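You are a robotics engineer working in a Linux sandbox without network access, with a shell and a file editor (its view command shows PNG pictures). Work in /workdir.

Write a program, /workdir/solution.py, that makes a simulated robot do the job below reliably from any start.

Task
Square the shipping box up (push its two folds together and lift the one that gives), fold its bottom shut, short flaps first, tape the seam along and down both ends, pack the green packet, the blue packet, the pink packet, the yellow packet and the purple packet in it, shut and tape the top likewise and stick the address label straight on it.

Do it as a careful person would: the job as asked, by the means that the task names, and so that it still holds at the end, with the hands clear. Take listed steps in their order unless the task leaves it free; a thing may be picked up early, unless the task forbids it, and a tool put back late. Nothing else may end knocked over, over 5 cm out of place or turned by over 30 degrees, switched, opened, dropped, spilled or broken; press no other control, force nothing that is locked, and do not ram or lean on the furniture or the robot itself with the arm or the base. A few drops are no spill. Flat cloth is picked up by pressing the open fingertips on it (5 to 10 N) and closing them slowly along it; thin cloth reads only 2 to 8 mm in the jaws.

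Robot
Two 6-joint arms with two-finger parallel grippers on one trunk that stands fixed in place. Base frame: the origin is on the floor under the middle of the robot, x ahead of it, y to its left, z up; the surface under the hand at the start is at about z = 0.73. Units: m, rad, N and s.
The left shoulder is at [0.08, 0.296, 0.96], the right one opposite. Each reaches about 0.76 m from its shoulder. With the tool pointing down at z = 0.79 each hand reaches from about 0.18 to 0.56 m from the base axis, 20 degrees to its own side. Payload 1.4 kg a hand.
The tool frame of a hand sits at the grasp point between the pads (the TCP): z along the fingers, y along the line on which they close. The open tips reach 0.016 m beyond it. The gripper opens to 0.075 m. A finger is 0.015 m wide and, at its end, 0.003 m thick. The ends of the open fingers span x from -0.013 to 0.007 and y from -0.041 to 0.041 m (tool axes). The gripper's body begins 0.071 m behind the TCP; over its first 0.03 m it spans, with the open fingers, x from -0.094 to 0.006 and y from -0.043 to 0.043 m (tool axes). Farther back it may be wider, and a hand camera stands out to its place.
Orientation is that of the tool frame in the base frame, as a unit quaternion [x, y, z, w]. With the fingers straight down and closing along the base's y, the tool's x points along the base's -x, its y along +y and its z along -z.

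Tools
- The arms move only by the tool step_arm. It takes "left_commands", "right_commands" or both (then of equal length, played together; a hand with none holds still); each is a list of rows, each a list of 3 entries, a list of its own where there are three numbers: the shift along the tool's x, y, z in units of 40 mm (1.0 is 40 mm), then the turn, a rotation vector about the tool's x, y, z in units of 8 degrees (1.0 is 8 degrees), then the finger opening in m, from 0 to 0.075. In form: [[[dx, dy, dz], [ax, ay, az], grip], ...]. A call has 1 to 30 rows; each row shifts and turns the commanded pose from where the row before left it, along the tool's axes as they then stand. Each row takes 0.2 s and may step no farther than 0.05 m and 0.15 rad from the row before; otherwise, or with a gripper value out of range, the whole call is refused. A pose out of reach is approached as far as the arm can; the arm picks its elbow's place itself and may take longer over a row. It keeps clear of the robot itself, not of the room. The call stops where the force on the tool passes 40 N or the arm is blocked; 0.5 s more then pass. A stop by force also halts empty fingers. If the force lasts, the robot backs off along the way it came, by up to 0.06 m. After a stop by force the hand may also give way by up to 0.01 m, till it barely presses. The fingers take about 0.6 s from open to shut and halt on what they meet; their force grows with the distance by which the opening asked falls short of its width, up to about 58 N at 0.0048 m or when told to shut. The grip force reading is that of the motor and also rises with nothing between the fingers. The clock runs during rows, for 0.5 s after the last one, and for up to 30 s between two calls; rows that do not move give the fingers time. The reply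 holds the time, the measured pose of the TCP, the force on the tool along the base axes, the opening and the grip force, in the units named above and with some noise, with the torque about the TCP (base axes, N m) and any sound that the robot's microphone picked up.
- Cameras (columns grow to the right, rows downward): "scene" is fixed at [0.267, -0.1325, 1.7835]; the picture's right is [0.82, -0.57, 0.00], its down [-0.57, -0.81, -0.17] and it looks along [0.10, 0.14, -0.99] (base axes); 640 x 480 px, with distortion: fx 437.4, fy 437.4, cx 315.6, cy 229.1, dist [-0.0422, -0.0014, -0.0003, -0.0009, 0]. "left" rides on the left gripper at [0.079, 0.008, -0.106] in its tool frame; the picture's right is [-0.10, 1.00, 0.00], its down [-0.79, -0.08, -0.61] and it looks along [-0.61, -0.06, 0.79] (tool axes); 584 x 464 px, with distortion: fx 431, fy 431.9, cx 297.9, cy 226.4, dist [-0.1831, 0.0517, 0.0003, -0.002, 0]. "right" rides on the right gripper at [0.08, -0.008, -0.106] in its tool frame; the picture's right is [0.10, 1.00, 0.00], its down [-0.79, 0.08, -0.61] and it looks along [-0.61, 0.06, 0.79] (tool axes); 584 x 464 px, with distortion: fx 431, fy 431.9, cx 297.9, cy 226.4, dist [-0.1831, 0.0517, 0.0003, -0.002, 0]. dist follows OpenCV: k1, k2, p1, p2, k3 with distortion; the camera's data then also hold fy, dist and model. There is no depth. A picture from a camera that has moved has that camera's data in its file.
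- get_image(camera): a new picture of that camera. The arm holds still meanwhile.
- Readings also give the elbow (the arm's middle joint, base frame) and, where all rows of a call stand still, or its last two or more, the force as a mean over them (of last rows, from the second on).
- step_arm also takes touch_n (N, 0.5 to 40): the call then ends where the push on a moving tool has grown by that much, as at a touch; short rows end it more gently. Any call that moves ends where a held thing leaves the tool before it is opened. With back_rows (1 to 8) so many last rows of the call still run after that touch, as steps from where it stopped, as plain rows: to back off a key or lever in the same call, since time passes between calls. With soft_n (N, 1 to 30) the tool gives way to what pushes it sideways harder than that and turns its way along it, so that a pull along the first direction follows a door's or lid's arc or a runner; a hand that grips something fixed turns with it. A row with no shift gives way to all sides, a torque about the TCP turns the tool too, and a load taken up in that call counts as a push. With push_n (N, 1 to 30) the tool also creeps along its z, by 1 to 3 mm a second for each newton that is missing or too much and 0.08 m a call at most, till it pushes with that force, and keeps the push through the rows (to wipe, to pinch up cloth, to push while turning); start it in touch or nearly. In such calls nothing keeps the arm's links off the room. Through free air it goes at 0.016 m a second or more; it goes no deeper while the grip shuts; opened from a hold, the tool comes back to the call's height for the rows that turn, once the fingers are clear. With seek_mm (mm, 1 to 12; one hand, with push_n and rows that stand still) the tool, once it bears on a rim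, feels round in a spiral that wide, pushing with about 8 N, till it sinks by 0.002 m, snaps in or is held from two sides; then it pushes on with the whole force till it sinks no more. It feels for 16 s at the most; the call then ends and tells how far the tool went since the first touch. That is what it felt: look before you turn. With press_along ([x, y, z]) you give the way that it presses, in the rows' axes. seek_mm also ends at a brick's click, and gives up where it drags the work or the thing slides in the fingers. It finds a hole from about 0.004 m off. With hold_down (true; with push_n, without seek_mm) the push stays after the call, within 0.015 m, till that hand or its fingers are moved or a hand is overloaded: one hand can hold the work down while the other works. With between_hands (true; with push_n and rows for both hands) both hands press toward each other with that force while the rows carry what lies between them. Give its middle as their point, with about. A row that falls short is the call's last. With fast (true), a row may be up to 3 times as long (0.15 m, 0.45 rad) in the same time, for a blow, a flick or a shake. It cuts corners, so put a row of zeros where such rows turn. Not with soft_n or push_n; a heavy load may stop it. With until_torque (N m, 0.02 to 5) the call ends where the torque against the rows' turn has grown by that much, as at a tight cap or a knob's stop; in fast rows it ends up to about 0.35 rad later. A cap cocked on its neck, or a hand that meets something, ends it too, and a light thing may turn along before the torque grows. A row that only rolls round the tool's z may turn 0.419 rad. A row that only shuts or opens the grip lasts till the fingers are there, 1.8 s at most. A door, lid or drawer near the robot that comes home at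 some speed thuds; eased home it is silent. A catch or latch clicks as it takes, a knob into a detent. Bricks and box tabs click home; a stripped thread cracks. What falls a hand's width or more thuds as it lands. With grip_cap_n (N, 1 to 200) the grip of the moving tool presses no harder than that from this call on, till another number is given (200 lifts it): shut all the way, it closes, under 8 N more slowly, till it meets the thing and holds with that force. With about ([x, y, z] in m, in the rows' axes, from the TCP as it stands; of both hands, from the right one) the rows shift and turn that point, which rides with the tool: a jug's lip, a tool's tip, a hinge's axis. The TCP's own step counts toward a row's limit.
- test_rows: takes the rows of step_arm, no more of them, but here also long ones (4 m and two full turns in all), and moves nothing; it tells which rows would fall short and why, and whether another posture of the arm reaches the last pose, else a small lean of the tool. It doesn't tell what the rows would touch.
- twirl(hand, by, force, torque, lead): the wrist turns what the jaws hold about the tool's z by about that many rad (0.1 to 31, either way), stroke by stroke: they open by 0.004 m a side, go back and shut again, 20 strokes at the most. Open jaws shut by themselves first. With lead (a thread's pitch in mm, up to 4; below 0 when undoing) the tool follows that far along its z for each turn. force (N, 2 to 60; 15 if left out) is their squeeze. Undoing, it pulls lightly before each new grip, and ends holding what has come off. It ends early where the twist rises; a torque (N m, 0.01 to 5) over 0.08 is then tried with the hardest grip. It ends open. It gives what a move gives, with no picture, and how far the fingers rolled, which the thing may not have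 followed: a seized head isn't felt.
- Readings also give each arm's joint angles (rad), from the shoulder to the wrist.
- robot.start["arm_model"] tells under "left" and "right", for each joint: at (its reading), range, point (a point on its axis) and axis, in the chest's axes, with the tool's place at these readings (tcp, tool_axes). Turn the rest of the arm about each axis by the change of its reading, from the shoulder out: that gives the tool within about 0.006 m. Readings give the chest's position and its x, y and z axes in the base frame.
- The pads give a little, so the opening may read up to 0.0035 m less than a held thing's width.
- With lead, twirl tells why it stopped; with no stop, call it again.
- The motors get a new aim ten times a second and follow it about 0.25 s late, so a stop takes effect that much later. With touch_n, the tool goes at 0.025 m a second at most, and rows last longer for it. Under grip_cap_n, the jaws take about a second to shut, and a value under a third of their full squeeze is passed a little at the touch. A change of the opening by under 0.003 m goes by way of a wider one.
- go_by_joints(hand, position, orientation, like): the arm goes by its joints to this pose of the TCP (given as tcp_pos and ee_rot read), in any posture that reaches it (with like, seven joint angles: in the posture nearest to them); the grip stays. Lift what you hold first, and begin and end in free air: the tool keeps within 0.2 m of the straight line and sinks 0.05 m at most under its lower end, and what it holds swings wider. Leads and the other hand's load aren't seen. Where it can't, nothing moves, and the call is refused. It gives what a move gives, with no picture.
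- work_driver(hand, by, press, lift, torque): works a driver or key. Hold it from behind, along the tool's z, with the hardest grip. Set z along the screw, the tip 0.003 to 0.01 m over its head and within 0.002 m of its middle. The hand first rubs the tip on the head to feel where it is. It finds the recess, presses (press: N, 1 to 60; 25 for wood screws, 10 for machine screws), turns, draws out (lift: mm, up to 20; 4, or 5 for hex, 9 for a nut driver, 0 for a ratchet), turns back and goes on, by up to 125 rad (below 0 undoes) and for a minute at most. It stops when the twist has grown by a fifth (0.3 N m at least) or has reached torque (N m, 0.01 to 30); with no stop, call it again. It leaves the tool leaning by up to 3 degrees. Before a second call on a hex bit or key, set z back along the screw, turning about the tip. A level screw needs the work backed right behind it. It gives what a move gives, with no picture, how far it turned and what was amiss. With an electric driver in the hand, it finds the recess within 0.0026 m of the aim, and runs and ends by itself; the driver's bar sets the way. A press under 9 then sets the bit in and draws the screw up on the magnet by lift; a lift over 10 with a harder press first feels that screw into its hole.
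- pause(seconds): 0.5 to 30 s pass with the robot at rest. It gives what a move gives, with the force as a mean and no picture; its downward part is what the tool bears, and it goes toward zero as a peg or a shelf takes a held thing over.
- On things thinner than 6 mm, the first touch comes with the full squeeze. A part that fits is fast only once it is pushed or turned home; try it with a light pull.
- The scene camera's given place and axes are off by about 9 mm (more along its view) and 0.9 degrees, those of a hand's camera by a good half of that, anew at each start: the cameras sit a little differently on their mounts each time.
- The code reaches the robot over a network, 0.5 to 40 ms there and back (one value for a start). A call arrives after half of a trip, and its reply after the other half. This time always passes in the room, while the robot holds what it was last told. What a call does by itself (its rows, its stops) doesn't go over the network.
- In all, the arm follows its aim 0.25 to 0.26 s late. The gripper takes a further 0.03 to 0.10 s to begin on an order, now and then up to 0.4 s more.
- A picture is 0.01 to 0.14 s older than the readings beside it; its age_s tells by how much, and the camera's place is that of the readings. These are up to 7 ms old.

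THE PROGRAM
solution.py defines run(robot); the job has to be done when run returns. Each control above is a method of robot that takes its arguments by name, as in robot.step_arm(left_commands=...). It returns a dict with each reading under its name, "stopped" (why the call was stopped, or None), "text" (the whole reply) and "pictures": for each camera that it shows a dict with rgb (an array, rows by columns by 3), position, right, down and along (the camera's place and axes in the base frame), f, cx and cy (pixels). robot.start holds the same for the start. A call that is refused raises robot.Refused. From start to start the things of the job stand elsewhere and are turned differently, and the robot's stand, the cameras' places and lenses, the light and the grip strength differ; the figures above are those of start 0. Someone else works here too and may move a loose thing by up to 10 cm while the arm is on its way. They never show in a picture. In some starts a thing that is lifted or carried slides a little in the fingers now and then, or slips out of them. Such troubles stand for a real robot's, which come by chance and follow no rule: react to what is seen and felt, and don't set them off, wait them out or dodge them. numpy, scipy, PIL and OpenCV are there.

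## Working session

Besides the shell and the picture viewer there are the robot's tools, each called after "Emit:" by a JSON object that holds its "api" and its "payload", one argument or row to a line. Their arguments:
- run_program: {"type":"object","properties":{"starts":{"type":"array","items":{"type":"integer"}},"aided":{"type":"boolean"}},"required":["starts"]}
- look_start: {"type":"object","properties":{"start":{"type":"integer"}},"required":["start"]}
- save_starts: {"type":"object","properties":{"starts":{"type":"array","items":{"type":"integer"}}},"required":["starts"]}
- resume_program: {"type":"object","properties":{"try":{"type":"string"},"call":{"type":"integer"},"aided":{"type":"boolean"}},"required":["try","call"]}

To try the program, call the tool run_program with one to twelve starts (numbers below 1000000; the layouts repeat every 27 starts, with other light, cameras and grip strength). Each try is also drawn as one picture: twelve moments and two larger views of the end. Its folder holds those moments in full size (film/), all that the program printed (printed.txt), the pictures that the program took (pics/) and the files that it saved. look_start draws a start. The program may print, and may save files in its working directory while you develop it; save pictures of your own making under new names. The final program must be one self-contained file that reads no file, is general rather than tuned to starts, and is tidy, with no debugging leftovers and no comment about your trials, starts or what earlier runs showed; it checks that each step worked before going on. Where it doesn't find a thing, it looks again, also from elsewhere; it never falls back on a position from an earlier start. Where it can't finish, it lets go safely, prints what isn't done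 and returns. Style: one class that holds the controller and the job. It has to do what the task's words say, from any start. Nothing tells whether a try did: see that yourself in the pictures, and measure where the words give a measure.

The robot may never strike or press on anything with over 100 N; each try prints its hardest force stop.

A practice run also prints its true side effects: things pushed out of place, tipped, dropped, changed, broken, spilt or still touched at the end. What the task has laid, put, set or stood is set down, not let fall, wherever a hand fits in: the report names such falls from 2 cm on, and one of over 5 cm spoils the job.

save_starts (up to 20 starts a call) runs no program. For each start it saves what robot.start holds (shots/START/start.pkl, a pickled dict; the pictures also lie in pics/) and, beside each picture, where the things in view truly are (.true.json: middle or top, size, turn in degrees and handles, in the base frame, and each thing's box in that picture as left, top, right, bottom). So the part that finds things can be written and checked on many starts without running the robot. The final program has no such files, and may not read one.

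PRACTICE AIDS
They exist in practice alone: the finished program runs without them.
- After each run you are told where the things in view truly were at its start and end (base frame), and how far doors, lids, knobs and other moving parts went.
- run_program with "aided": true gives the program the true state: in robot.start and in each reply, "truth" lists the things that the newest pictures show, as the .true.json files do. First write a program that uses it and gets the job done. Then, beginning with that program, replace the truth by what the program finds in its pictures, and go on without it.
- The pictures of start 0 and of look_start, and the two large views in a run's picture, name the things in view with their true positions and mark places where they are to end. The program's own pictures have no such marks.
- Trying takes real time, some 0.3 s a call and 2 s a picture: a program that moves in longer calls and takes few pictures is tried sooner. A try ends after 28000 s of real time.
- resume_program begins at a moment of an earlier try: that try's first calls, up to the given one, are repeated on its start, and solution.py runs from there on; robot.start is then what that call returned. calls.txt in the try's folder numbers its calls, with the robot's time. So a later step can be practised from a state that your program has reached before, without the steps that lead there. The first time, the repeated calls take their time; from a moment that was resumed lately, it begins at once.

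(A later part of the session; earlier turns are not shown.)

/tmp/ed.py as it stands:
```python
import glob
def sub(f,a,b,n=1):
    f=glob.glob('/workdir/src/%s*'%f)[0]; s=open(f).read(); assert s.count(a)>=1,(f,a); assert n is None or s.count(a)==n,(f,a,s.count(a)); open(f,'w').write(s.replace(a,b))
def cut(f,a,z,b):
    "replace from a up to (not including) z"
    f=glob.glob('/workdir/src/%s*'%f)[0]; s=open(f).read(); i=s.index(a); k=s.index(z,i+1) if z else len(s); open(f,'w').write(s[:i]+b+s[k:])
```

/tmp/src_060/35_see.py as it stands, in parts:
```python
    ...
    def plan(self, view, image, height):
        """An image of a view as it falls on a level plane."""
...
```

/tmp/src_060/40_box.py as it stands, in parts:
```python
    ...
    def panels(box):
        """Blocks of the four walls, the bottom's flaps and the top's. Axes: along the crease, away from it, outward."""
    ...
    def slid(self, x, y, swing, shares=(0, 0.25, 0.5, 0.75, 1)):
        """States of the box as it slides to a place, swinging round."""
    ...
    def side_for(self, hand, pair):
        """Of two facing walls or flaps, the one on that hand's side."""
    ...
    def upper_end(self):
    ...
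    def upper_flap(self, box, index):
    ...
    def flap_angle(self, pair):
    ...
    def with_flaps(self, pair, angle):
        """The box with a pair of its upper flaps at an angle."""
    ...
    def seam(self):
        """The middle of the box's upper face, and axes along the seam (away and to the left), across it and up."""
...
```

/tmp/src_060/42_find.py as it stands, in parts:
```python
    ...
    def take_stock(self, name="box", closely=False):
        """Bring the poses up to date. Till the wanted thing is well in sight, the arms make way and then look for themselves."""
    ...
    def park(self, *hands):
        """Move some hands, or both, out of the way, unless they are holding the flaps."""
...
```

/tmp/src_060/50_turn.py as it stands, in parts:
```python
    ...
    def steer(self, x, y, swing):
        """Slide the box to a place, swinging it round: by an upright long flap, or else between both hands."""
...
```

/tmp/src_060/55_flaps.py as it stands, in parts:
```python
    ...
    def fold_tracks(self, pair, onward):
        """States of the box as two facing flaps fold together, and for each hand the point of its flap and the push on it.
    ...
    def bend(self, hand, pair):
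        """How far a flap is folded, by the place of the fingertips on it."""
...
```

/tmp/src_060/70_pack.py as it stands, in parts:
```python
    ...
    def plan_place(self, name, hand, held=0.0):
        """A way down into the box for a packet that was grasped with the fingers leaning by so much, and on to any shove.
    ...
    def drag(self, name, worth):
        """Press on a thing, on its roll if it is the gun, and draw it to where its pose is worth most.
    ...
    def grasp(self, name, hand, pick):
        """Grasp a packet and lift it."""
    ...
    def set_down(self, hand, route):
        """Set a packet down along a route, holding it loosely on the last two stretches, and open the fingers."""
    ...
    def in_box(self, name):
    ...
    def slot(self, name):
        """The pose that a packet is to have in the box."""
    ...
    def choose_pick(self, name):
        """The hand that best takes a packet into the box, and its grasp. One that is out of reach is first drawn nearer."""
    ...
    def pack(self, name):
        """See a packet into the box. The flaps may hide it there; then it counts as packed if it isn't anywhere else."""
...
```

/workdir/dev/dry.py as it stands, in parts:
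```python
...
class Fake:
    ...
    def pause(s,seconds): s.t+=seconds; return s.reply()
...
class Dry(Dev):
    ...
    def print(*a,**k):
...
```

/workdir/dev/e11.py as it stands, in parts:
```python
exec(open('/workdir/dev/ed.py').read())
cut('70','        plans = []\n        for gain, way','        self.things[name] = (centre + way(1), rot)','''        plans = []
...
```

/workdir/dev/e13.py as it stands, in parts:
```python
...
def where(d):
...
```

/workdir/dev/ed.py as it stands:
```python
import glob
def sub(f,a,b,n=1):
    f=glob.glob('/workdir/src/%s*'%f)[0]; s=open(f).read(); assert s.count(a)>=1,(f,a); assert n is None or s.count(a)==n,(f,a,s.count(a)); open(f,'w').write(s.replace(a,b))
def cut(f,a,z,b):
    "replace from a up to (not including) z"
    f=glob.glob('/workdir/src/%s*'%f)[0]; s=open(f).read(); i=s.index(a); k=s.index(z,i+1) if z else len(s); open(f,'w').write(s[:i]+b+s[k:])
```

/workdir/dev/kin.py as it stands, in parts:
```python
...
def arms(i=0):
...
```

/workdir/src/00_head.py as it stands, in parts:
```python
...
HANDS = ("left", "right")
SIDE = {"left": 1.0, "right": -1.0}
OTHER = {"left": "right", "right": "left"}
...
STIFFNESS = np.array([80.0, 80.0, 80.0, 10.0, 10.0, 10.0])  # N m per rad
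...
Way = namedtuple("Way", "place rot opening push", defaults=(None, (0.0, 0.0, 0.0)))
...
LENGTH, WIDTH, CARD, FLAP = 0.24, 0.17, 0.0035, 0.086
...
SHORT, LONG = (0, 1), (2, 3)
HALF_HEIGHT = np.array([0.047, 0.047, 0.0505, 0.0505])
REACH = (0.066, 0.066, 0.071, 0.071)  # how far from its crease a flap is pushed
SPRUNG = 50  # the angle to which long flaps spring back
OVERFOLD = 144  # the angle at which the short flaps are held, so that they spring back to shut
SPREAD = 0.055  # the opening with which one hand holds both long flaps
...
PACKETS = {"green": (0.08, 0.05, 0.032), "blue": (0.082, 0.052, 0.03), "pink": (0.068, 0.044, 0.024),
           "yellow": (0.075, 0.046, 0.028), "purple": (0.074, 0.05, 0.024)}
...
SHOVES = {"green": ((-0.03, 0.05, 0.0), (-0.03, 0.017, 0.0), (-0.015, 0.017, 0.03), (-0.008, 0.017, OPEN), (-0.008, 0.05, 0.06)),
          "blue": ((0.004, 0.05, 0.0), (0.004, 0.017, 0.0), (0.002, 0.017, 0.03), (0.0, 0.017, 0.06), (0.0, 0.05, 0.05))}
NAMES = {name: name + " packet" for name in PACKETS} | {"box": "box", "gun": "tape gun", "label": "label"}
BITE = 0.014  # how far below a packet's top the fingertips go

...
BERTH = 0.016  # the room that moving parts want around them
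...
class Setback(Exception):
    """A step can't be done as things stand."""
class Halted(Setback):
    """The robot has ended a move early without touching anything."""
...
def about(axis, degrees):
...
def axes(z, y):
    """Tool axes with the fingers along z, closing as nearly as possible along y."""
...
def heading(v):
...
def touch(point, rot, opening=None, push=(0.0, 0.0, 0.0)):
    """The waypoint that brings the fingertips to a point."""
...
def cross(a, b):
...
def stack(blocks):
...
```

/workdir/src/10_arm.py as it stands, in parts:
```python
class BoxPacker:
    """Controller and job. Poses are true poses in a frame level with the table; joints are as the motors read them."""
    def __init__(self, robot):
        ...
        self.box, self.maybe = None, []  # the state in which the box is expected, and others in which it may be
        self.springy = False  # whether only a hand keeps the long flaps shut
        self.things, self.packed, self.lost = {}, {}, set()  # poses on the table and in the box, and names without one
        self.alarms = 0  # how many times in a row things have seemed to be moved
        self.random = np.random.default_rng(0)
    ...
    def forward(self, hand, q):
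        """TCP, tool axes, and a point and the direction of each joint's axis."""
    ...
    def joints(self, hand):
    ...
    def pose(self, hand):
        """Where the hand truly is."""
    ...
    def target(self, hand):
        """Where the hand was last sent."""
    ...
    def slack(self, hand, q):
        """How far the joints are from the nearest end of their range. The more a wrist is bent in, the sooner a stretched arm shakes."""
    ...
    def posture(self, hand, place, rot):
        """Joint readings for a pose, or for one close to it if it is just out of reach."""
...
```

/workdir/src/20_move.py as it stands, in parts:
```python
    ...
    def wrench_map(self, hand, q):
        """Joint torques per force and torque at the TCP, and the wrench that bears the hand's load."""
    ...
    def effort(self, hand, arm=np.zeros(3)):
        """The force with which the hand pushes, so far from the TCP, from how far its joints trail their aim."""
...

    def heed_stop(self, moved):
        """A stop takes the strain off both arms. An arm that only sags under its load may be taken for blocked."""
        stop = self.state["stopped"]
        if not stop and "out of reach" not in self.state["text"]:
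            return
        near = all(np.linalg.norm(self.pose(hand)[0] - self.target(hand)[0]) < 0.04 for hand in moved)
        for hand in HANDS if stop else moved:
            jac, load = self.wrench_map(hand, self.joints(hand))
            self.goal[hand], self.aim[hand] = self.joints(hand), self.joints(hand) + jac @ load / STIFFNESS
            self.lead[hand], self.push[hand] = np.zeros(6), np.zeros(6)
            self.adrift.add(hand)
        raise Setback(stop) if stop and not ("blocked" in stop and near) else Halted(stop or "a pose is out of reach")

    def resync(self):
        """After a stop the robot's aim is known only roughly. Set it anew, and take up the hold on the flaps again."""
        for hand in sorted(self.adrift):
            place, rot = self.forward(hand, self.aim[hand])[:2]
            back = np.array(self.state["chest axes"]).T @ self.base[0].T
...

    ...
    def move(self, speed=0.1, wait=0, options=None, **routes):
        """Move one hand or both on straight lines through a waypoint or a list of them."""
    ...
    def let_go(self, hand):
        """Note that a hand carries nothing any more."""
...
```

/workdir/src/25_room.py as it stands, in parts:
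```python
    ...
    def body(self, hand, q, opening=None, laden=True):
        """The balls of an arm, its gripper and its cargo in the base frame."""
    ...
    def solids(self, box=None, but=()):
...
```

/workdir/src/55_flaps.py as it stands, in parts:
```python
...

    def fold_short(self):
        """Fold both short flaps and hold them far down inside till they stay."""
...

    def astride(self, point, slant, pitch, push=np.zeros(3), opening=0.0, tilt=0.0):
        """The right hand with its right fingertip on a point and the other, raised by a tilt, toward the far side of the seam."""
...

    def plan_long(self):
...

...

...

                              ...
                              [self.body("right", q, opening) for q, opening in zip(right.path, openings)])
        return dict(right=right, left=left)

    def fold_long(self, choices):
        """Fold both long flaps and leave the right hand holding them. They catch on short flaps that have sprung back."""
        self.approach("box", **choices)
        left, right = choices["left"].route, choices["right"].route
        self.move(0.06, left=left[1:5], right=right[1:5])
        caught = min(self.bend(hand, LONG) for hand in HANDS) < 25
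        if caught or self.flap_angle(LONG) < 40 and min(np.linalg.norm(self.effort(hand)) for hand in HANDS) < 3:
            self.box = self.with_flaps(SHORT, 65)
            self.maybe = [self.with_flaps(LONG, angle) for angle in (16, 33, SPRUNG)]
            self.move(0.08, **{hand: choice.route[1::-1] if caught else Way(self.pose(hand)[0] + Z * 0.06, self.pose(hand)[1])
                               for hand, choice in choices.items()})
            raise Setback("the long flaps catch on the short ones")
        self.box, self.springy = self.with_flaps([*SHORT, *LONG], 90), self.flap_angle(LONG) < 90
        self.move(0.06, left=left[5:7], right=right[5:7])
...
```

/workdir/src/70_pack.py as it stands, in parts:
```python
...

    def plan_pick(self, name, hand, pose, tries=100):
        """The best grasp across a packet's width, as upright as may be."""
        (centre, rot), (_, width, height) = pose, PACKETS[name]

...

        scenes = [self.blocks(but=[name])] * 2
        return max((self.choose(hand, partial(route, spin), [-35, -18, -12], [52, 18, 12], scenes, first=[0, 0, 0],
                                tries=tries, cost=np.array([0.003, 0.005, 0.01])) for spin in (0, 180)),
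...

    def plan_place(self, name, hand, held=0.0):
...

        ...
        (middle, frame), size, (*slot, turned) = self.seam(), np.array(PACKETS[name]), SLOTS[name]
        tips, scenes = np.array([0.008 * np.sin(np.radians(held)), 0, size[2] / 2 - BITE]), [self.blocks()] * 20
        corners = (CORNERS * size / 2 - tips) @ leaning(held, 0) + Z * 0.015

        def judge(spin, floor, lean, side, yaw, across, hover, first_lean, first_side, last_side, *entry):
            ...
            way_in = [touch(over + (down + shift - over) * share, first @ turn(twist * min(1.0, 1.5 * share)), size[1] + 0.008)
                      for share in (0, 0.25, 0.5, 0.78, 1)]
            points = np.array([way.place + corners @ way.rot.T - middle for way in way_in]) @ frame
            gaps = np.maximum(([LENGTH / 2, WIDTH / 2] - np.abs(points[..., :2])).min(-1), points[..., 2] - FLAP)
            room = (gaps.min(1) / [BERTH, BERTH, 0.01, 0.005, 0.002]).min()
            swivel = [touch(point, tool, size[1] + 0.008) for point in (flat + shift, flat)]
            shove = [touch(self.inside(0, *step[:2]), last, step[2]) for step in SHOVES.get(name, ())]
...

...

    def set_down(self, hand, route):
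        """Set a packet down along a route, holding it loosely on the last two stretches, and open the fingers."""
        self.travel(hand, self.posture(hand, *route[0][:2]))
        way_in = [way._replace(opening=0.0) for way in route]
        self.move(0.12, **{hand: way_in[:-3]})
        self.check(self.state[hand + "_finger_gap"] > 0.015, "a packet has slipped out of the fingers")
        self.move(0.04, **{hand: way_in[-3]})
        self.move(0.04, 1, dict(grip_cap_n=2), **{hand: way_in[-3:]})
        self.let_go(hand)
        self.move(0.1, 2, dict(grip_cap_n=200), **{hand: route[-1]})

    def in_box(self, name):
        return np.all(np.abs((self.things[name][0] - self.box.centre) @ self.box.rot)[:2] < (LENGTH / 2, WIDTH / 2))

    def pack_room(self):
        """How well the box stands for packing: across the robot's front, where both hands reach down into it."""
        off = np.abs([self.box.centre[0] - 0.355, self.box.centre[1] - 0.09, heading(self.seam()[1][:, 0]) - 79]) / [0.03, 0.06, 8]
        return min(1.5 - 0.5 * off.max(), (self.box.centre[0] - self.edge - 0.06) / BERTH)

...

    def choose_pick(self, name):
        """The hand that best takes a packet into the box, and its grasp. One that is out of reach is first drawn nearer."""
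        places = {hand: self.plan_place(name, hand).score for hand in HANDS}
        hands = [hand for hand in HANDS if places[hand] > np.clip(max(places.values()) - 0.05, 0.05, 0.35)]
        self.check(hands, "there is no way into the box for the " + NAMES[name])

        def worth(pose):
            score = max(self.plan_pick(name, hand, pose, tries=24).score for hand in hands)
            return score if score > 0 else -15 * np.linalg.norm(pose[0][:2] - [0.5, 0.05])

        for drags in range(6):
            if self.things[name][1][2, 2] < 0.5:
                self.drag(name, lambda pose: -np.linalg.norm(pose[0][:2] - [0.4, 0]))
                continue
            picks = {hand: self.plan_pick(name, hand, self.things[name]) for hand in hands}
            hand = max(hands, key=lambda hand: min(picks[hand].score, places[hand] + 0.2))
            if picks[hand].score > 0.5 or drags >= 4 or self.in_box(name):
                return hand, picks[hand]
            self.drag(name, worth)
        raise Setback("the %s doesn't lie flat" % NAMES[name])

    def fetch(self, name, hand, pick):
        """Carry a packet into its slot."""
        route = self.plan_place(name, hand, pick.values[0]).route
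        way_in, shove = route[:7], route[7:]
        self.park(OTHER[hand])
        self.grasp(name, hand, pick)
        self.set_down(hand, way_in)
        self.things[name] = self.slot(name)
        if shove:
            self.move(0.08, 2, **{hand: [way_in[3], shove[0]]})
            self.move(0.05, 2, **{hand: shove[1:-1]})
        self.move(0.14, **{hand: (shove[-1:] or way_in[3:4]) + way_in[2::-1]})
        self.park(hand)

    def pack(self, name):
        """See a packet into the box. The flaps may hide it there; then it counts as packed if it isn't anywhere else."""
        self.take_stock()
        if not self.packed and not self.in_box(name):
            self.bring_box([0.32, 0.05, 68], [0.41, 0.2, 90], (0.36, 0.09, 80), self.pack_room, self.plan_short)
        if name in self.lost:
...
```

```bash
cd /workdir && cat > /tmp/ed2.py <<'E'
exec(open('/workdir/dev/ed.py').read())
cut('20','    def heed_stop','    def resync','''    def heed_stop(self, moved):
        """A stop takes the strain off both arms. An arm that only sags under its load may be taken for blocked; it goes on."""
        stop = self.state["stopped"]
        if not stop and "out of reach" not in self.state["text"]:
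            return
        near = stop and "blocked" in stop and all(np.linalg.norm(self.pose(hand)[0] - self.target(hand)[0]) < 0.045 for hand in moved)
        sagging = near and all(self.load[hand] and not self.push[hand].any() for hand in moved)
        for hand in HANDS if stop else moved:
            jac, load = self.wrench_map(hand, self.joints(hand))
            self.goal[hand], self.aim[hand] = self.joints(hand), self.joints(hand) + jac @ load / STIFFNESS
            self.lead[hand], self.push[hand] = np.zeros(6), np.zeros(6)
            self.adrift.add(hand)
        if not sagging:
            raise Setback(stop) if stop and not near else Halted(stop or "a pose is out of reach")
        self.resync()

''')
sub('00','OVERFOLD = 144','OVERFOLD = 146')
sub('00','REACH = (0.066, 0.066, 0.071, 0.071)','REACH = (0.066, 0.066, 0.07, 0.07)')
sub('10','''        self.springy = False  # whether only a hand keeps the long flaps shut
''','''        self.springy = False  # whether only a hand keeps the long flaps shut
        self.brushed = False  # whether an upright long flap may have been bent inward
''')
# ---- flaps
cut('55','    def fold_short','    def astride','''    def plan_spread(self):
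        """Routes on which both hands reach in between the long flaps and bend them outward."""
        angle, plans, others = self.flap_angle(LONG), {}, None
        states = [self.with_flaps(LONG, value) for value in (angle, angle, angle, -8, -18 - 0.7 * max(angle, 3))]
        scenes = [self.blocks(state) for state in states[:2]] + [self.blocks(self.with_flaps(LONG, state.flaps[self.upper_end(), 2] - 12))
                                                                 for state in states[2:]]
        for hand in HANDS[::-1]:
            flaps = [self.upper_flap(state, self.side_for(hand, LONG)) for state in states]
            outward = self.panels(self.box)[self.side_for(hand, LONG)][1][:, 2]
            along = cross(Z, outward)

            def route(spin, lean, aside):
                tool = about(outward, aside * np.sign(along @ [1, 1, 0]) * SIDE[hand]) @ about(along, -lean) @ axes(-Z, outward) @ about(Z, spin)
                return [touch(centre + rot @ [0, reach - FLAP / 2, -gap], tool, 0.0, rot[:, 2] * force) for (centre, rot, _), reach, gap, force in
                        zip(flaps, (0.11, 0.068, 0.068, 0.068, 0.068), (0.02, 0.02, 0.003, 0.003, 0.003), (0, 0, 0, 4, 7))]

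            plans[hand] = max((self.choose(hand, route, [spin - 40, -10, 10], [spin + 40, 30, 55], scenes, others, tries=200)
                               for spin in (0, 180)), key=lambda plan: plan.score)
            others = [self.body(hand, q, 0.0) for q in plans[hand].path]
        return plans

    def spread_long(self, choices):
        """Bend the long flaps outward till they stay clear of the short ones, which would jam between them."""
        self.approach("box", **choices)
        routes = {hand: choice.route for hand, choice in choices.items()}
        self.box, self.maybe = self.with_flaps(LONG, -3), [self.with_flaps(LONG, -8), self.with_flaps(LONG, 3), self.box]
        self.move(0.05, 12, **{hand: route[1:] for hand, route in routes.items()})
        self.move(0.06, **{hand: [Way(*way[:2]) for way in route[3::-1]] for hand, route in routes.items()})
        self.brushed = False
        self.take_stock()

    def fold_short(self):
        """Fold both short flaps and hold them far down inside till they stay."""
        self.take_stock()
        if self.flap_angle(SHORT) >= 90 or self.flap_angle(LONG) > 35:
            return
        prepare = partial(self.bring_box, [0.32, 0.04, 68], [0.41, 0.22, 100], (0.36, 0.11, 82), lambda: 1.0)
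        if self.brushed:
            self.spread_long(prepare(self.plan_spread))
        choices = prepare(self.plan_short)
        self.approach("box", **choices)
        routes, hold = {hand: choice.route for hand, choice in choices.items()}, 15 if self.flap_angle(SHORT) else 10
        self.brushed = True
        self.move(0.07, **{hand: route[1:4] for hand, route in routes.items()})
        if min(self.bend(hand, SHORT) for hand in HANDS) < 16:
            self.move(0.07, **{hand: route[1::-1] for hand, route in routes.items()})
            raise Setback("the short flaps jam")
        self.move(0.07, **{hand: route[4:] for hand, route in routes.items()})
        bends = [self.bend(hand, SHORT) for hand in HANDS]
        bent = OVERFOLD - 16 < min(bends) and max(bends) < OVERFOLD + 9
        if bent:
            self.state = self.robot.pause(seconds=hold)
            self.box, self.brushed = self.with_flaps(SHORT, 90)._replace(skew=90), False
        else:
            self.maybe = [self.with_flaps(SHORT, angle) for angle in (15, 30, 50, 70)]
        self.move(0.1, **{hand: [way._replace(push=np.zeros(3)) for way in route[-2:3:-1] + route[:1] * (hold > 10)]
                          for hand, route in routes.items()})
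        self.check(bent, "the short flaps don't go down")
        self.take_stock()

''')
sub('55','''        return dict(right=right, left=left)

    def fold_long''','''        return dict(right=right, left=left)

    def even_levers(self, choices):
        """Give both hands the same lever on the long flaps, or one flap folds alone. Fingertips bear with one of their corners."""
        states, levers = self.fold_tracks(LONG, (68, 90, 90, 90, 90))[0], {}
        flaps = {hand: [self.upper_flap(state, self.side_for(hand, LONG))[1] for state in states] for hand in HANDS}
        for hand in HANDS:
            _, up, outward = np.array([way.rot[:, 0] @ rot for way, rot in zip(choices[hand].route[2:5], flaps[hand][2:5])]).T
            levers[hand] = REACH[LONG[0]] - np.mean((0.003 + 0.01 * np.tanh(6 * outward)) * up)
        lever = min(levers["right"], 0.076)
        return [[way._replace(place=way.place + rot[:, 1] * (lever - levers[hand]) * (hand == "left" or k < 6),
                              push=way.push * (REACH[LONG[0]] / lever if k < 6 else 1))
                 for k, (way, rot) in enumerate(zip(choices[hand].route, flaps[hand]))] for hand in HANDS]

    def fold_long''')
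cut('55','        left, right = choices["left"].route','        self.box, self.springy = self.with_flaps([*SHORT','''        left, right = self.even_levers(choices)
        self.move(0.05, left=left[1:5], right=right[1:5])
        bends = [self.bend(hand, LONG) for hand in HANDS]
        if min(bends) < 25 or self.flap_angle(LONG) < 40 and min(np.linalg.norm(self.effort(hand)) for hand in HANDS) < 3:
            self.box = self.with_flaps(LONG, max(self.flap_angle(LONG), 0.6 * (max(bends) - 12)))
            self.box, self.brushed = self.with_flaps(SHORT, 80), True
            self.move(0.08, **{hand: choice.route[1::-1] if min(bends) < 25 else Way(self.pose(hand)[0] + Z * 0.06, self.pose(hand)[1])
                               for hand, choice in choices.items()})
            raise Setback("the long flaps catch on the short ones")
''')
# ---- packing
sub('70','''    def plan_pick(self, name, hand, pose, tries=100):
        """The best grasp across a packet's width, as upright as may be."""''','''    def shaft(self, but=()):
        """Everything solid, with the upright flaps made thick, so that no part of a hand is taken to pass outside them."""
        flaps = [self.upper_flap(self.box, index) for index in SHORT + LONG]
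        return stack(self.solids(but=but) + [(centre + rot[:, 2] * 0.015, rot, half + [0.003, 0, 0.015]) for centre, rot, half in flaps])

    def plan_pick(self, name, hand, pose, most_lean, tries=100):
        """The best grasp across a packet's width, as upright as may be."""''')
sub('70','scenes = [self.blocks(but=[name])] * 2\n','scenes = [(self.shaft if self.in_box(name) else self.blocks)(but=[name])] * 2\n')
sub('70','[52, 18, 12], scenes','[most_lean, 18, 12], scenes')
sub('70','size[2] / 2 - BITE]), [self.blocks()] * 20','size[2] / 2 - BITE]), [self.shaft()] * 20')
sub('70','for share in (0, 0.25, 0.5, 0.78, 1)]','for share in ENTRY]')
sub('70','room = (gaps.min(1) / [BERTH, BERTH, 0.01, 0.005, 0.002]).min()','room = (gaps.min(1) / np.interp(ENTRY, [0.25, 0.5, 0.78, 1], [BERTH, 0.01, 0.005, 0.002])).min()')
sub('70','''            swivel = [touch(point, tool, size[1] + 0.008) for point in (flat + shift, flat)]''',
'''            press = -Z * np.interp(abs(held - lean), [10, 35], [0, 4]) * (1 - hover / 0.02)
            swivel = [touch(point, tool, size[1] + 0.008, press) for point in (flat + shift, flat)]''')
sub('00','''BITE = 0.014''','''ENTRY = (0, 0.14, 0.27, 0.39, 0.5, 0.64, 0.78, 0.89, 1)  # the stages of the way down into the box
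BITE = 0.014''')
cut('70','    def set_down','    def in_box','''    def set_down(self, hand, route):
        """Set a packet down along a route, holding it loosely on the last two stretches. If the hand catches, it goes back up."""
        self.travel(hand, self.posture(hand, *route[0][:2]))
        way_in, done = [way._replace(opening=0.0) for way in route], 0
        for end, speed, most in ((len(route) // 2 - 1, 0.09, 0.016), (len(route) - 4, 0.06, 0.014), (len(route) - 2, 0.04, 0.024)):
            if end > done:
                self.move(speed, **{hand: way_in[done:end]})
                done = end
            self.check(self.state[hand + "_finger_gap"] > 0.015, "a packet has slipped out of the fingers")
            if np.linalg.norm(self.pose(hand)[0] - self.target(hand)[0]) > most:
                self.move(0.06, **{hand: way_in[max(done - 2, 0)::-1]})
                raise Setback("the %s hand catches on its way down" % hand)
        self.move(0.04, 1, dict(grip_cap_n=2), **{hand: way_in[-3:]})
        self.let_go(hand)
        self.move(0.1, 2, dict(grip_cap_n=200), **{hand: route[-1]._replace(push=np.zeros(3))})

''')
cut('70','    def choose_pick','    def pack(self','''    def choose_pick(self, name):
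        """The hand that best takes a packet into the box, and its grasp. One that is out of reach is first drawn nearer.

        A packet that is grasped with the fingers leaning far lands less exactly.
        """
        places = {hand: self.plan_place(name, hand).score for hand in HANDS}
        if max(places.values()) < 0.4 and not self.in_box(name):
            self.steer(*PACKING[:2], PACKING[2] - heading(self.seam()[1][:, 0]))
            places = {hand: self.plan_place(name, hand).score for hand in HANDS}
        hands = [hand for hand in HANDS if places[hand] > np.clip(max(places.values()) - 0.05, 0.1, 0.4)]
        self.check(hands, "there is no way into the box for the " + NAMES[name])

        def worth(pose):
            score = max(self.plan_pick(name, hand, pose, most_lean, 24).score for hand in hands)
            return score if score > 0 else -15 * np.linalg.norm(pose[0][:2] - [0.5, 0.05])

        for drags in range(6):
            if self.things[name][1][2, 2] < 0.5:
                self.drag(name, lambda pose: -np.linalg.norm(pose[0][:2] - [0.4, 0]))
                continue
            most_lean = 36 if name in SHOVES and drags < 2 and name not in self.dragged else 52
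            picks = {hand: self.plan_pick(name, hand, self.things[name], most_lean) for hand in hands}
            hand = max(hands, key=lambda hand: min(picks[hand].score, places[hand] + 0.2))
            if picks[hand].score > 0.5 or drags >= 4 or self.in_box(name):
                return hand, picks[hand]
            self.dragged.add(name)
            self.drag(name, worth)
        raise Setback("the %s doesn't lie flat" % NAMES[name])

    def fetch(self, name, hand, pick):
        """Carry a packet into its slot."""
        place = self.plan_place(name, hand, pick.values[0])
        self.check(place.score > 0, "there is no way into the box for the " + NAMES[name])
        way_in, shove = place.route[:len(ENTRY) + 2], place.route[len(ENTRY) + 2:]
        self.park(OTHER[hand])
        self.grasp(name, hand, pick)
        brushed, self.brushed = self.brushed, True
        self.set_down(hand, way_in)
        self.things[name] = self.slot(name)
        if shove:
            self.move(0.08, 2, **{hand: [way_in[6], shove[0]]})
            self.move(0.05, 2, **{hand: shove[1:-1]})
        self.move(0.11, **{hand: (shove[-1:] or way_in[7:5:-1]) + way_in[5::-1]})
        self.brushed = brushed
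        self.park(hand)

''')
sub('70','''            most_lean = 36 if name in SHOVES and drags < 2 and name not in self.dragged else 52
''','''            most_lean = 36 if name in SHOVES and name not in self.dragged else 52
''')
sub('10','''        self.alarms = 0''','''        self.dragged = set()  # packets that a hand has tried to draw nearer
        self.alarms = 0''')
sub('00','''ENTRY = (0,''','''PACKING = (0.36, 0.09, 75)  # the box's place and the heading of its seam with which both hands best reach into it
ENTRY = (0,''')
E
python3 /tmp/ed2.py; cat > dev/pmap.py <<'E'
# pmap.py half : plan_place scores over box poses
import sys; half=int(sys.argv[1]); grid=eval(sys.argv[2])
exec(open('/workdir/dev/dl.py').read())
import itertools,time
d=load('/workdir/runs/060_start120/ck_06.pkl'); d.out=open('/dev/null','w'); d.things={k:v for k,v in d.things.items() if k in('gun','label')}
for h in HANDS: d.offset[h]=np.zeros(6)
for i,(x,y,b) in enumerate(itertools.product(*grid)):
    if i%2!=half: continue
    t=time.time(); d.box=d.slid(x,y,b-heading(d.seam()[1][:,0]))[-1]; d.packed={}; o=''
    for n in PACKETS:
        if n in('blue','yellow','purple','pink'): o+=' %s %5.2f %5.2f'%(n[:2],*[BoxPacker.plan_place(d,n,h,0.0).score for h in HANDS])
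        c,R=d.slot(n); d.packed[n]=(d.box.rot.T@(c-d.box.centre),d.box.rot.T@R)
    print('%.2f %.2f %d'%(x,y,b),o,'%.0fs'%(time.time()-t),flush=True)
E
for h in 0 1; do python3 dev/pmap.py $h "([0.335,0.365],[0.04,0.1],[58,68,78,88])" > /tmp/pm$h.txt 2>&1 & done; wait; cat /tmp/pm0.txt /tmp/pm1.txt | sort
```

```text
0.34 0.04 58  bl  0.84  0.24 pi  0.91  0.52 ye  0.41  0.39 pu -1.04  0.40 28s
0.34 0.04 68  bl  0.84  0.37 pi  0.91  0.51 ye  0.40  0.45 pu -0.99  0.34 29s
0.34 0.04 78  bl  0.78  0.47 pi  0.88  0.75 ye  0.36  0.34 pu -0.79  0.34 28s
0.34 0.04 88  bl  0.63  0.53 pi  0.89  0.79 ye  0.35  0.44 pu -0.69  0.11 30s
0.34 0.10 58  bl  0.75  0.42 pi  0.88  0.38 ye  0.34  0.43 pu -1.07  0.32 28s
0.34 0.10 68  bl  0.78  0.40 pi  0.91  0.61 ye  0.34  0.38 pu -1.11  0.42 28s
0.34 0.10 78  bl  0.78  0.44 pi  0.91  0.70 ye  0.29  0.40 pu -0.81  0.41 28s
0.34 0.10 88  bl  0.71  0.49 pi  0.84  0.76 ye  0.27  0.41 pu -0.80  0.10 27s
0.36 0.04 58  bl  0.80  0.37 pi  0.92  0.55 ye  0.39  0.37 pu -0.89  0.37 28s
0.36 0.04 68  bl  0.78  0.36 pi  0.87  0.57 ye  0.40  0.33 pu -0.91  0.37 28s
0.36 0.04 78  bl  0.76  0.48 pi  0.90  0.65 ye  0.35  0.45 pu -1.00  0.27 28s
0.36 0.04 88  bl  0.65  0.57 pi  0.87  0.71 ye  0.33  0.44 pu -0.93  0.01 27s
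0.36 0.10 58  bl  0.76  0.21 pi  0.88  0.21 ye  0.37  0.47 pu -0.80  0.37 26s
0.36 0.10 68  bl  0.79  0.27 pi  0.90  0.37 ye  0.34  0.33 pu -0.90  0.37 25s
0.36 0.10 78  bl  0.76  0.42 pi  0.91  0.49 ye  0.40  0.31 pu -0.90  0.35 26s
0.36 0.10 88  bl  0.76  0.59 pi  0.89  0.75 ye  0.37  0.31 pu -0.95  0.08 27s
```

```bash
cd /workdir && cat > /tmp/g.py <<'E'
exec(open('/workdir/dev/dl.py').read())
d=load('/workdir/runs/060_start120/ck_06.pkl'); d.out=open('/dev/null','w'); d.things={k:v for k,v in d.things.items() if k in('gun','label')}
for h in HANDS: d.offset[h]=np.zeros(6)
d.box=d.slid(0.35,0.08,72-heading(d.seam()[1][:,0]))[-1]; d.packed={}
for n in PACKETS:
    if n in('yellow','purple'):
        for h in HANDS:
            if (n,h)==('purple','left'): continue
            c=BoxPacker.plan_place(d,n,h,0.0); F=d.seam()[1]
            print(n,h,'%.2f'%c.score,c.values.round(3),'tool x',c.route[8].rot[:,0]@F,'slack %.2f'%d.slack(h,c.path))
            for k,(w,q) in enumerate(zip(c.route,c.path)):
                B=d.body(h,q,w.opening); ok=B[:,4]>0; g=(d.gaps(B[:,:3],d.shaft())-B[:,3]); s=np.where(ok,g/np.maximum(B[:,4],1e-6),9); i=s.argmin(); p,R=d.forward(h,q+d.offset[h])[:2]
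                print('  ',k,'%.2f gap %.0f'%(s[i],g[i]*1000),((B[i,:3]-p)@R*1000).round(0),'at',((B[i,:3]-d.seam()[0])@F*1000).round(0))
    c,R=d.slot(n); d.packed[n]=(d.box.rot.T@(c-d.box.centre),d.box.rot.T@R)
E
python3 /tmp/g.py | sed -E 's/\[ +/[/g; s/\. / /g; s/\.\]/]/g; s/ +/ /g'
```

```text
yellow left 0.38 [-10.601 -2.947 -0.38 0 0.014 34.333 -28.385 -3.509 -0.06 0.03 ] tool x [0.016 0.983 0.184] slack 0.31
 0 2.99 gap 48 [174 108 -311] at [118 355 253]
 1 3.15 gap 50 [199 107 -277] at [112 337 256]
 2 3.11 gap 50 [218 105 -245] at [106 317 255]
 3 2.89 gap 46 [233 103 -215] at [100 299 252]
 4 2.54 gap 41 [243 100 -187] at [94 282 246]
 5 1.67 gap 16 [-95 55 -48] at [36 -69 86]
 6 1.06 gap 13 [-94 55 -64] at [44 -72 74]
 7 0.57 gap 9 [-94 55 -90] at [52 -76 79]
 8 0.61 gap 10 [-94 55 -90] at [59 -75 58]
 9 0.56 gap 9 [60 25 -100] at [32 78 90]
 10 0.56 gap 9 [60 25 -100] at [32 78 90]
yellow right 0.47 [-10.886 1.823 -0.203 0.001 0.014 48 35.146 1.283 0.034 0.032] tool x [-0.003 0.982 0.189] slack 0.11
 0 2.81 gap 45 [-156 -294 -295] at [-392 161 249]
 1 2.71 gap 43 [-92 -314 -291] at [-385 155 247]
 2 2.54 gap 41 [-34 -328 -273] at [-376 147 242]
 3 2.30 gap 37 [16 -336 -245] at [-363 138 234]
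 4 2.11 gap 34 [57 -339 -209] at [-350 127 222]
 5 2.01 gap 19 [-95 -55 -48] at [-46 -66 88]
 6 1.19 gap 15 [-94 55 -64] at [61 -70 80]
 7 0.64 gap 10 [-94 55 -90] at [56 -75 85]
 8 0.67 gap 11 [-94 55 -90] at [53 -74 65]
 9 0.65 gap 10 [60 -25 -100] at [-28 79 93]
 10 0.65 gap 10 [60 -25 -100] at [-28 79 92]
purple right 0.38 [-13.48 0.249 0.09 -0.003 0.014 -32.042 -39.415 -10.114 0.017 -0.036] tool x [0.003 -0.972 0.233] slack 0.22
 0 2.82 gap 45 [15 257 -371] at [-395 156 250]
 1 2.70 gap 43 [-17 285 -344] at [-386 153 247]
 2 2.40 gap 23 [-95 57 -48] at [-42 75 105]
 3 1.67 gap 16 [-95 57 -48] at [-46 74 95]
 4 1.46 gap 14 [-95 57 -48] at [-48 71 87]
 5 1.31 gap 16 [-94 57 -64] at [-50 70 91]
 6 0.80 gap 13 [-94 57 -90] at [-51 75 92]
 7 0.65 gap 10 [-94 -57 -90] at [61 75 73]
 8 0.69 gap 11 [-94 -57 -90] at [60 74 52]
 9 0.61 gap 10 [80 25 -100] at [-23 -96 94]
 10 0.61 gap 10 [80 25 -100] at [-23 -96 94]
```

```bash
cd /workdir && cat > /tmp/ed3.py <<'E'
exec(open('/workdir/dev/ed.py').read())
sub('70','if max(places.values()) < 0.4 and','if max(places.values()) < 0.2 and')
sub('70','np.clip(max(places.values()) - 0.05, 0.1, 0.4)','np.clip(max(places.values()) - 0.05, 0.05, 0.27)')
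sub('70','hand = max(hands, key=lambda hand: min(picks[hand].score, places[hand] + 0.2))','hand = max(hands, key=lambda hand: (picks[hand].score > 0.5, picks[hand].score + places[hand]))')
sub('00','PACKING = (0.36, 0.09, 75)','PACKING = (0.355, 0.09, 74)')
sub('70','''        off = np.abs([self.box.centre[0] - 0.355, self.box.centre[1] - 0.09, heading(self.seam()[1][:, 0]) - 79]) / [0.03, 0.06, 8]''',
'''        off = np.abs(np.subtract([*self.box.centre[:2], heading(self.seam()[1][:, 0])], PACKING)) / [0.03, 0.06, 4]''')
sub('70','[0.32, 0.05, 68], [0.41, 0.2, 90], (0.36, 0.09, 80), self.pack_room','[0.32, 0.05, 68], [0.41, 0.2, 80], PACKING, self.pack_room')
E
python3 /tmp/ed3.py; cat > /tmp/g.py <<'E'
exec(open('/workdir/dev/dl.py').read())
d=load('/workdir/runs/060_start132/ck_06.pkl'); d.out=open('/dev/null','w')
print(d.packed,d.box,d.things['gun'][0],d.edge)
for n,h in (('blue','left'),):
            c=BoxPacker.plan_place(d,n,h,0.0); F=d.seam()[1]
            print(n,h,'%.2f'%c.score,c.values.round(3),'tool x',c.route[8].rot[:,0]@F,'slack %.2f'%d.slack(h,c.path))
            for k,(w,q) in enumerate(zip(c.route,c.path)):
                B=d.body(h,q,w.opening); ok=B[:,4]>0; g=(d.gaps(B[:,:3],d.shaft())-B[:,3]); s=np.where(ok,g/np.maximum(B[:,4],1e-6),9); i=s.argmin(); p,R=d.forward(h,q+d.offset[h])[:2]
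                print('  ',k,'%.2f gap %.0f'%(s[i],g[i]*1000),((B[i,:3]-p)@R*1000).round(0),'at',((B[i,:3]-d.seam()[0])@F*1000).round(0))
E
python3 /tmp/g.py | sed -E 's/\[ +/[/g; s/\. / /g; s/\.\]/]/g; s/ +/ /g'; awk '/STEP 5/{f=1} /STEP 6/{f=0} f' runs/060_start132/log.txt | tail -14 | cut -c1-200
```

```text
{'green': (array([0 , -0.052, -0.029]), array([[-1 , 0.006, 0 ],
 [-0.006, -1 , -0 ],
 [0 , -0 , 1 ]]))} Box(centre=array([0.357, 0.099, 0.782]), rot=array([[-0.202, 0.979, 0 ],
 [-0.979, -0.202, 0 ],
 [0 , -0 , 1 ]]), skew=90.0, flaps=array([[90., 90., 90., 90],
 [0., 0., 0., 0]])) [0.476 0.618 0.759] 0.2870000000000002
blue left -0.55 [5.776 14.933 0.092 0.004 0.001 31.625 16.591 -3.036 -0.04 0.013] tool x [0.995 -0.024 -0.097] slack 0.67
 0 3.04 gap 49 [48 -269 -231] at [129 323 254]
 1 3.05 gap 49 [50 -263 -247] at [126 316 254]
 2 3.02 gap 48 [54 -256 -263] at [122 309 254]
 3 2.95 gap 47 [61 -249 -277] at [117 300 253]
 4 2.78 gap 34 [6 -58 -64] at [2 57 104]
 5 1.76 gap 22 [-94 -58 -64] at [-99 52 87]
 6 1.10 gap 12 [5 58 -55] at [3 -73 67]
 7 0.49 gap 5 [5 58 -55] at [7 -80 42]
 8 -0.13 gap -1 [5 58 -55] at [11 -86 17]
 9 -0.23 gap -2 [5 58 -55] at [10 -87 13]
 10 -0.23 gap -2 [5 58 -55] at [11 -87 13]
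 11 0.47 gap 7 [100 25 -122] at [113 -29 81]
 12 -0.28 gap -4 [-74 63 -166] at [-56 -70 109]
 13 -0.34 gap -5 [-74 63 -166] at [-56 -72 109]
 14 -0.39 gap -6 [-74 63 -166] at [-56 -74 109]
 15 0.47 gap 7 [100 25 -122] at [113 -33 81]
#247       T box [0.361 0.101 0.782] d[-2.  2. -0.] rot[ 0. -0.  1.] skew 92 0 1 -0 1 gr[-3. 47. 15.] -2/3
#248   travel 628.2 |l [0.263 0.4   1.074] e[-2. -1.  1.] 0.1d F[ 0.  0. -0.] g57.8/0  
#249     see box 1 0.0 SURE merit 2.07 seen 1.00 off [-6.  1.  0.] err [-4. -1. -0.] rot[-0.  0. -1.] skew 90/92
#249     see green 1 0.0 no merit 0.45 seen 0.99 off [ 9. -5.  0.] err [ 1. -3.  1.] 0
#249     see green 1 0.01 no merit 0.09 seen 0.73 off [-20.   2.   0.] err [-28.   4.   1.] 0
#249     see green 1 0.5 no merit 0.00 seen 0.00 off [-114.  465.    0.] err [-122.  468.   -6.] 43
#249     see green 1 0.5 no merit 0.00 seen 0.00 off [486. -69.   0.] err [478. -66.   3.] -5
#249     see green 1 0.5 no merit 0.00 seen 0.00 off [234. 438.   0.] err [226. 441.  18.] -35
#249       T box [0.361 0.101 0.782] d[4. 1. 0.] rot[ 0. -0.  1.] skew 92 0 1 -0 1 gr[-3. 47. 15.] -1/3
#250     see green 1 0.0 no merit 0.45 seen 0.99 off [ 9. -5.  0.] err [ 1. -3.  1.] 0
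#250     see green 1 0.01 no merit 0.10 seen 0.73 off [-20.   1.   0.] err [-28.   4.   1.] 1
#250     see green 1 0.5 no merit 0.00 seen 0.00 off [-102.  459.    0.] err [-110.  462.   -6.] 43
#250     see green 1 0.5 no merit 0.00 seen 0.00 off [-63. 486.   0.] err [-71. 489.   3.] -11
#250     see green 1 0.5 no merit 0.00 seen 0.00 off [231. 444.   0.] err [223. 447.  18.] -35
```

```bash
cd /workdir && cat > /tmp/g.py <<'E'
exec(open('/workdir/dev/dl.py').read())
for R in ('132','120'):
  d=load('/workdir/runs/060_start%s/ck_06.pkl'%R); d.out=open('/dev/null','w'); res=[]
  bo=d.best_of
  def spy(*a,**k): res.append(bo(*a,**k)); return res[-1]
  d.best_of=spy
  BoxPacker.plan_place(d,'blue','left',0.0); F=d.seam()[1]; print(R,d.box.centre,heading(F[:,0]),d.low,d.high)
  for c in res:
    print('%.2f'%c.score,c.values.round(3),'tool x',c.route[8].rot[:,0]@F,'slack %.2f'%d.slack('left',c.path),c.path[8],c.path[12])
E
python3 /tmp/g.py | sed -E 's/\[ +/[/g; s/\. / /g; s/\.\]/]/g; s/ +/ /g'
```

```text
132 [0.357 0.099 0.782] 78.35679544518958 [-2.583 -1.536 0.46 -1.536 0.035 -2.059] [3.019 2.059 3.054 1.536 3.107 2.059]
-0.87 [1.536 -23.195 -0.973 0 0.008 -24.869 -33.062 2.013 -0.015 -0.016] tool x [-1 0.006 -0.025] slack 0.22 [0.492 0.444 2.227 0.102 1.693 1.824] [0.472 0.595 1.949 0.66 1.57 1.838]
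-0.55 [5.776 14.933 0.092 0.004 0.001 31.625 16.591 -3.036 -0.04 0.013] tool x [0.995 -0.024 -0.097] slack 0.67 [0.643 0.57 1.971 0.335 1.578 -1.145] [0.635 0.656 1.825 0.685 1.44 -1.138]
120 [0.357 0.089 0.782] 79.69583910802045 [-2.583 -1.536 0.46 -1.536 0.035 -2.059] [3.019 2.059 3.054 1.536 3.107 2.059]
0.83 [-1.201 -24.284 1.062 0.001 0.003 -41.747 -14.19 -7.632 -0.017 -0.006] tool x [-1 -0.01 0.019] slack 0.13 [0.512 0.465 2.245 0.026 1.668 1.917] [0.505 0.499 2.142 0.37 1.564 1.915]
0.76 [0.558 23.091 0.351 0.005 0.014 11.48 39.91 5.959 0.02 0 ] tool x [1 0.002 -0.009] slack 0.90 [0.743 0.54 2.025 0.226 1.75 -1.016] [0.733 0.618 1.911 0.518 1.588 -0.999]
```

```bash
cd /workdir && python3 - <<'E'
exec(open('/workdir/dev/ed.py').read())
sub('70','[self.shaft()] * 20','[self.shaft(PACKETS)] * 20')
E
grep -E "SETBACK|STEP|APPROACH|VEER|SIGHT|SPOT|DRAGGED|edge" runs/060_start128/log.txt | sed -E 's/\[ +/[/g; s/\. / /g; s/\.\]/]/g; s/ +/ /g; s/0\.([0-9]{2,3})/.\1/g' | cut -c1-175 | sed -n '1,1p;14,75p'
```

```text
#0 STEP 0 finding the things t=0 cpu=0
#142 APPROACH fold_short box right 1.00 [157.12 33.4 57.78 51.36 25.07 33.17 9.37 11.01] left .93 [138.63 -1.66 44.52 49.38 14.16 -34.71 -14.85 -17.23]
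#152 SPOT bring_box .66 [.382 .084 29.986] room 1.18 {'right': .66, 'left': .79, 'hold': 1.0} 69.2s
#152 APPROACH steer box right 1.00 [-.07 -48.65]
#160 APPROACH fold_long box right .59 [.08 54 42 7.01 18.18] left .79 [54.06 39.94 61.51 60 1.58 38.2 17.79 -2.56]
#171 VEER 0 room 1.50
#171 APPROACH take_gun gun left 1.50 
#183 SIGHT shift 8.4 turned -2.0 true piv -0.9 roller off [-6 -4 -0]
#185 SETBACK a pose is out of reach heed_stop < send < move < roll_tape < tape_seam < seal
#200 VEER 0 room 1.50
#200 APPROACH take_gun gun left 1.47 
#211 SIGHT shift 6.1 turned 1.1 true piv -0.9 roller off [-7 -2 -2]
#213 SETBACK a pose is out of reach heed_stop < send < move < roll_tape < tape_seam < seal
#228 VEER 0 room 1.50
#228 APPROACH take_gun gun left 1.39 
#239 SIGHT shift 15.7 turned -4.7 true piv -0.0 roller off [-7 -2 0]
#241 SETBACK a pose is out of reach heed_stop < send < move < roll_tape < tape_seam < seal
#258 VEER 0 room 1.50
#258 APPROACH take_gun gun left 1.33 
#269 SIGHT shift 4.3 turned 1.1 true piv -1.7 roller off [-7 -3 -4]
#271 SETBACK a pose is out of reach heed_stop < send < move < roll_tape < tape_seam < seal
#285 SPOT bring_box .69 [.374 .103 3.621] room 1.16 {'right': .69, 'left': .79, 'hold': 1.0} 47.7s
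#285 APPROACH carry_box box right 1.00 [92.27 -27.11 27.19] left 1.00 [-49.39 2.01 23.35]
#292 APPROACH fold_long box right .68 [.08 54 42 66.8 13.97] left .79 [111.96 -16.25 53.96 59.44 3.82 12.49 22.4 2.94]
#303 VEER 0 room 1.48
#303 APPROACH take_gun gun left 1.25 
#314 SIGHT shift 1.6 turned -0.0 true piv -0.3 roller off [-6 -3 -0]
#321 SIGHT shift 3.2 turned 0.0 true piv -0.7 roller off [-8 -1 -2]
#334 SIGHT shift 0.6 turned 0.0 true piv 0.0 roller off [-4 -2 -1]
#334 STEP 3 laying the tape gun down t=838 cpu=293
#342 STEP 4 turning the box over t=861 cpu=293
#343 SPOT roll_box .97 [.39 .16 107 ] room 1.77 {'left': 1.0, 'right': .97} 1.1s
#343 APPROACH carry_box box left 1.00 [-28 -9.09 19.97] right .97 [-22.86 3.55 10.7 ]
#350 SPOT roll_box 1.00 [.38 .11 115 ] room 1.56 {'right': 1.0, 'left': 1.0} 0.7s
#350 APPROACH carry_box box right 1.00 [66.17 -26.86 39.73] left 1.00 [142.5 29.78 2.58]
#357 STEP 5 packing the green packet t=913 cpu=312
#358 SPOT bring_box 1.00 [.384 .117 76.641] room 1.02 {'right': 1.0, 'left': 1.0} 1.3s
#358 APPROACH steer box left 1.00 [0 0]
#369 SPOT bring_box 1.00 [.384 .117 76.641] room 1.02 {'right': 1.0, 'left': 1.0} 0.4s
#369 APPROACH steer box left 1.00 [0 0]
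#379 APPROACH grasp green left .72 [52 18 3.08]
#412 STEP 6 packing the blue packet t=1041 cpu=357
#429 APPROACH grasp blue left .87 [42.59 0.7 .09]
#457 STEP 7 packing the pink packet t=1149 cpu=392
#474 APPROACH grasp pink left .56 [49.13 17.18 12 ]
#520 STEP 8 packing the yellow packet t=1303 cpu=428
#553 APPROACH drag yellow left .99 [-.01 -0 -66.99 -12.14 53.12 15.96]
#563 DRAGGED yellow [.69 -.07] [.69 -.07]
#563 APPROACH drag yellow left 1.14 [-0 0 66.95 -42.77 53.52 2.08]
#572 DRAGGED yellow [.69 -.07] [.685 -.066]
#572 APPROACH drag yellow left 1.14 [-0 0 -99.46 -21.95 51.18 19.46]
#581 DRAGGED yellow [.685 -.066] [.683 -.066]
#581 APPROACH drag yellow left 1.16 [-0 -0 76.3 -45.93 5.58 19.52]
#590 DRAGGED yellow [.683 -.066] [.684 -.066]
#590 APPROACH grasp yellow right -1.52 [42.22 -1.23 -1.12]
#590 SETBACK there is no room to get at the yellow packet approach < approach < grasp < fetch < pack
#594 APPROACH drag yellow left 1.15 [-0 -0 68.16 -47.13 5.98 2.45]
#603 DRAGGED yellow [.684 -.066] [.683 -.066]
#603 APPROACH drag yellow left 1.16 [0 0 132.67 -45.23 51.05 20 ]
#609 SETBACK stopped in row 5 (left hand): the force on the tool passed its limit at 40 N (the readings are from after the stop); the commanded pose is now the measured one he
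#616 APPROACH drag yellow left 1.15 [-0 -0 115.26 -4.93 5.85 19.95]
#622 SETBACK stopped in row 4 (left hand): the force on the tool passed its limit at 40 N (the readings are from after the stop); the commanded pose is now the measured one he
#629 APPROACH drag yellow left 1.13 [0 0 -48.11 -26.1 55.06 2.21]
```

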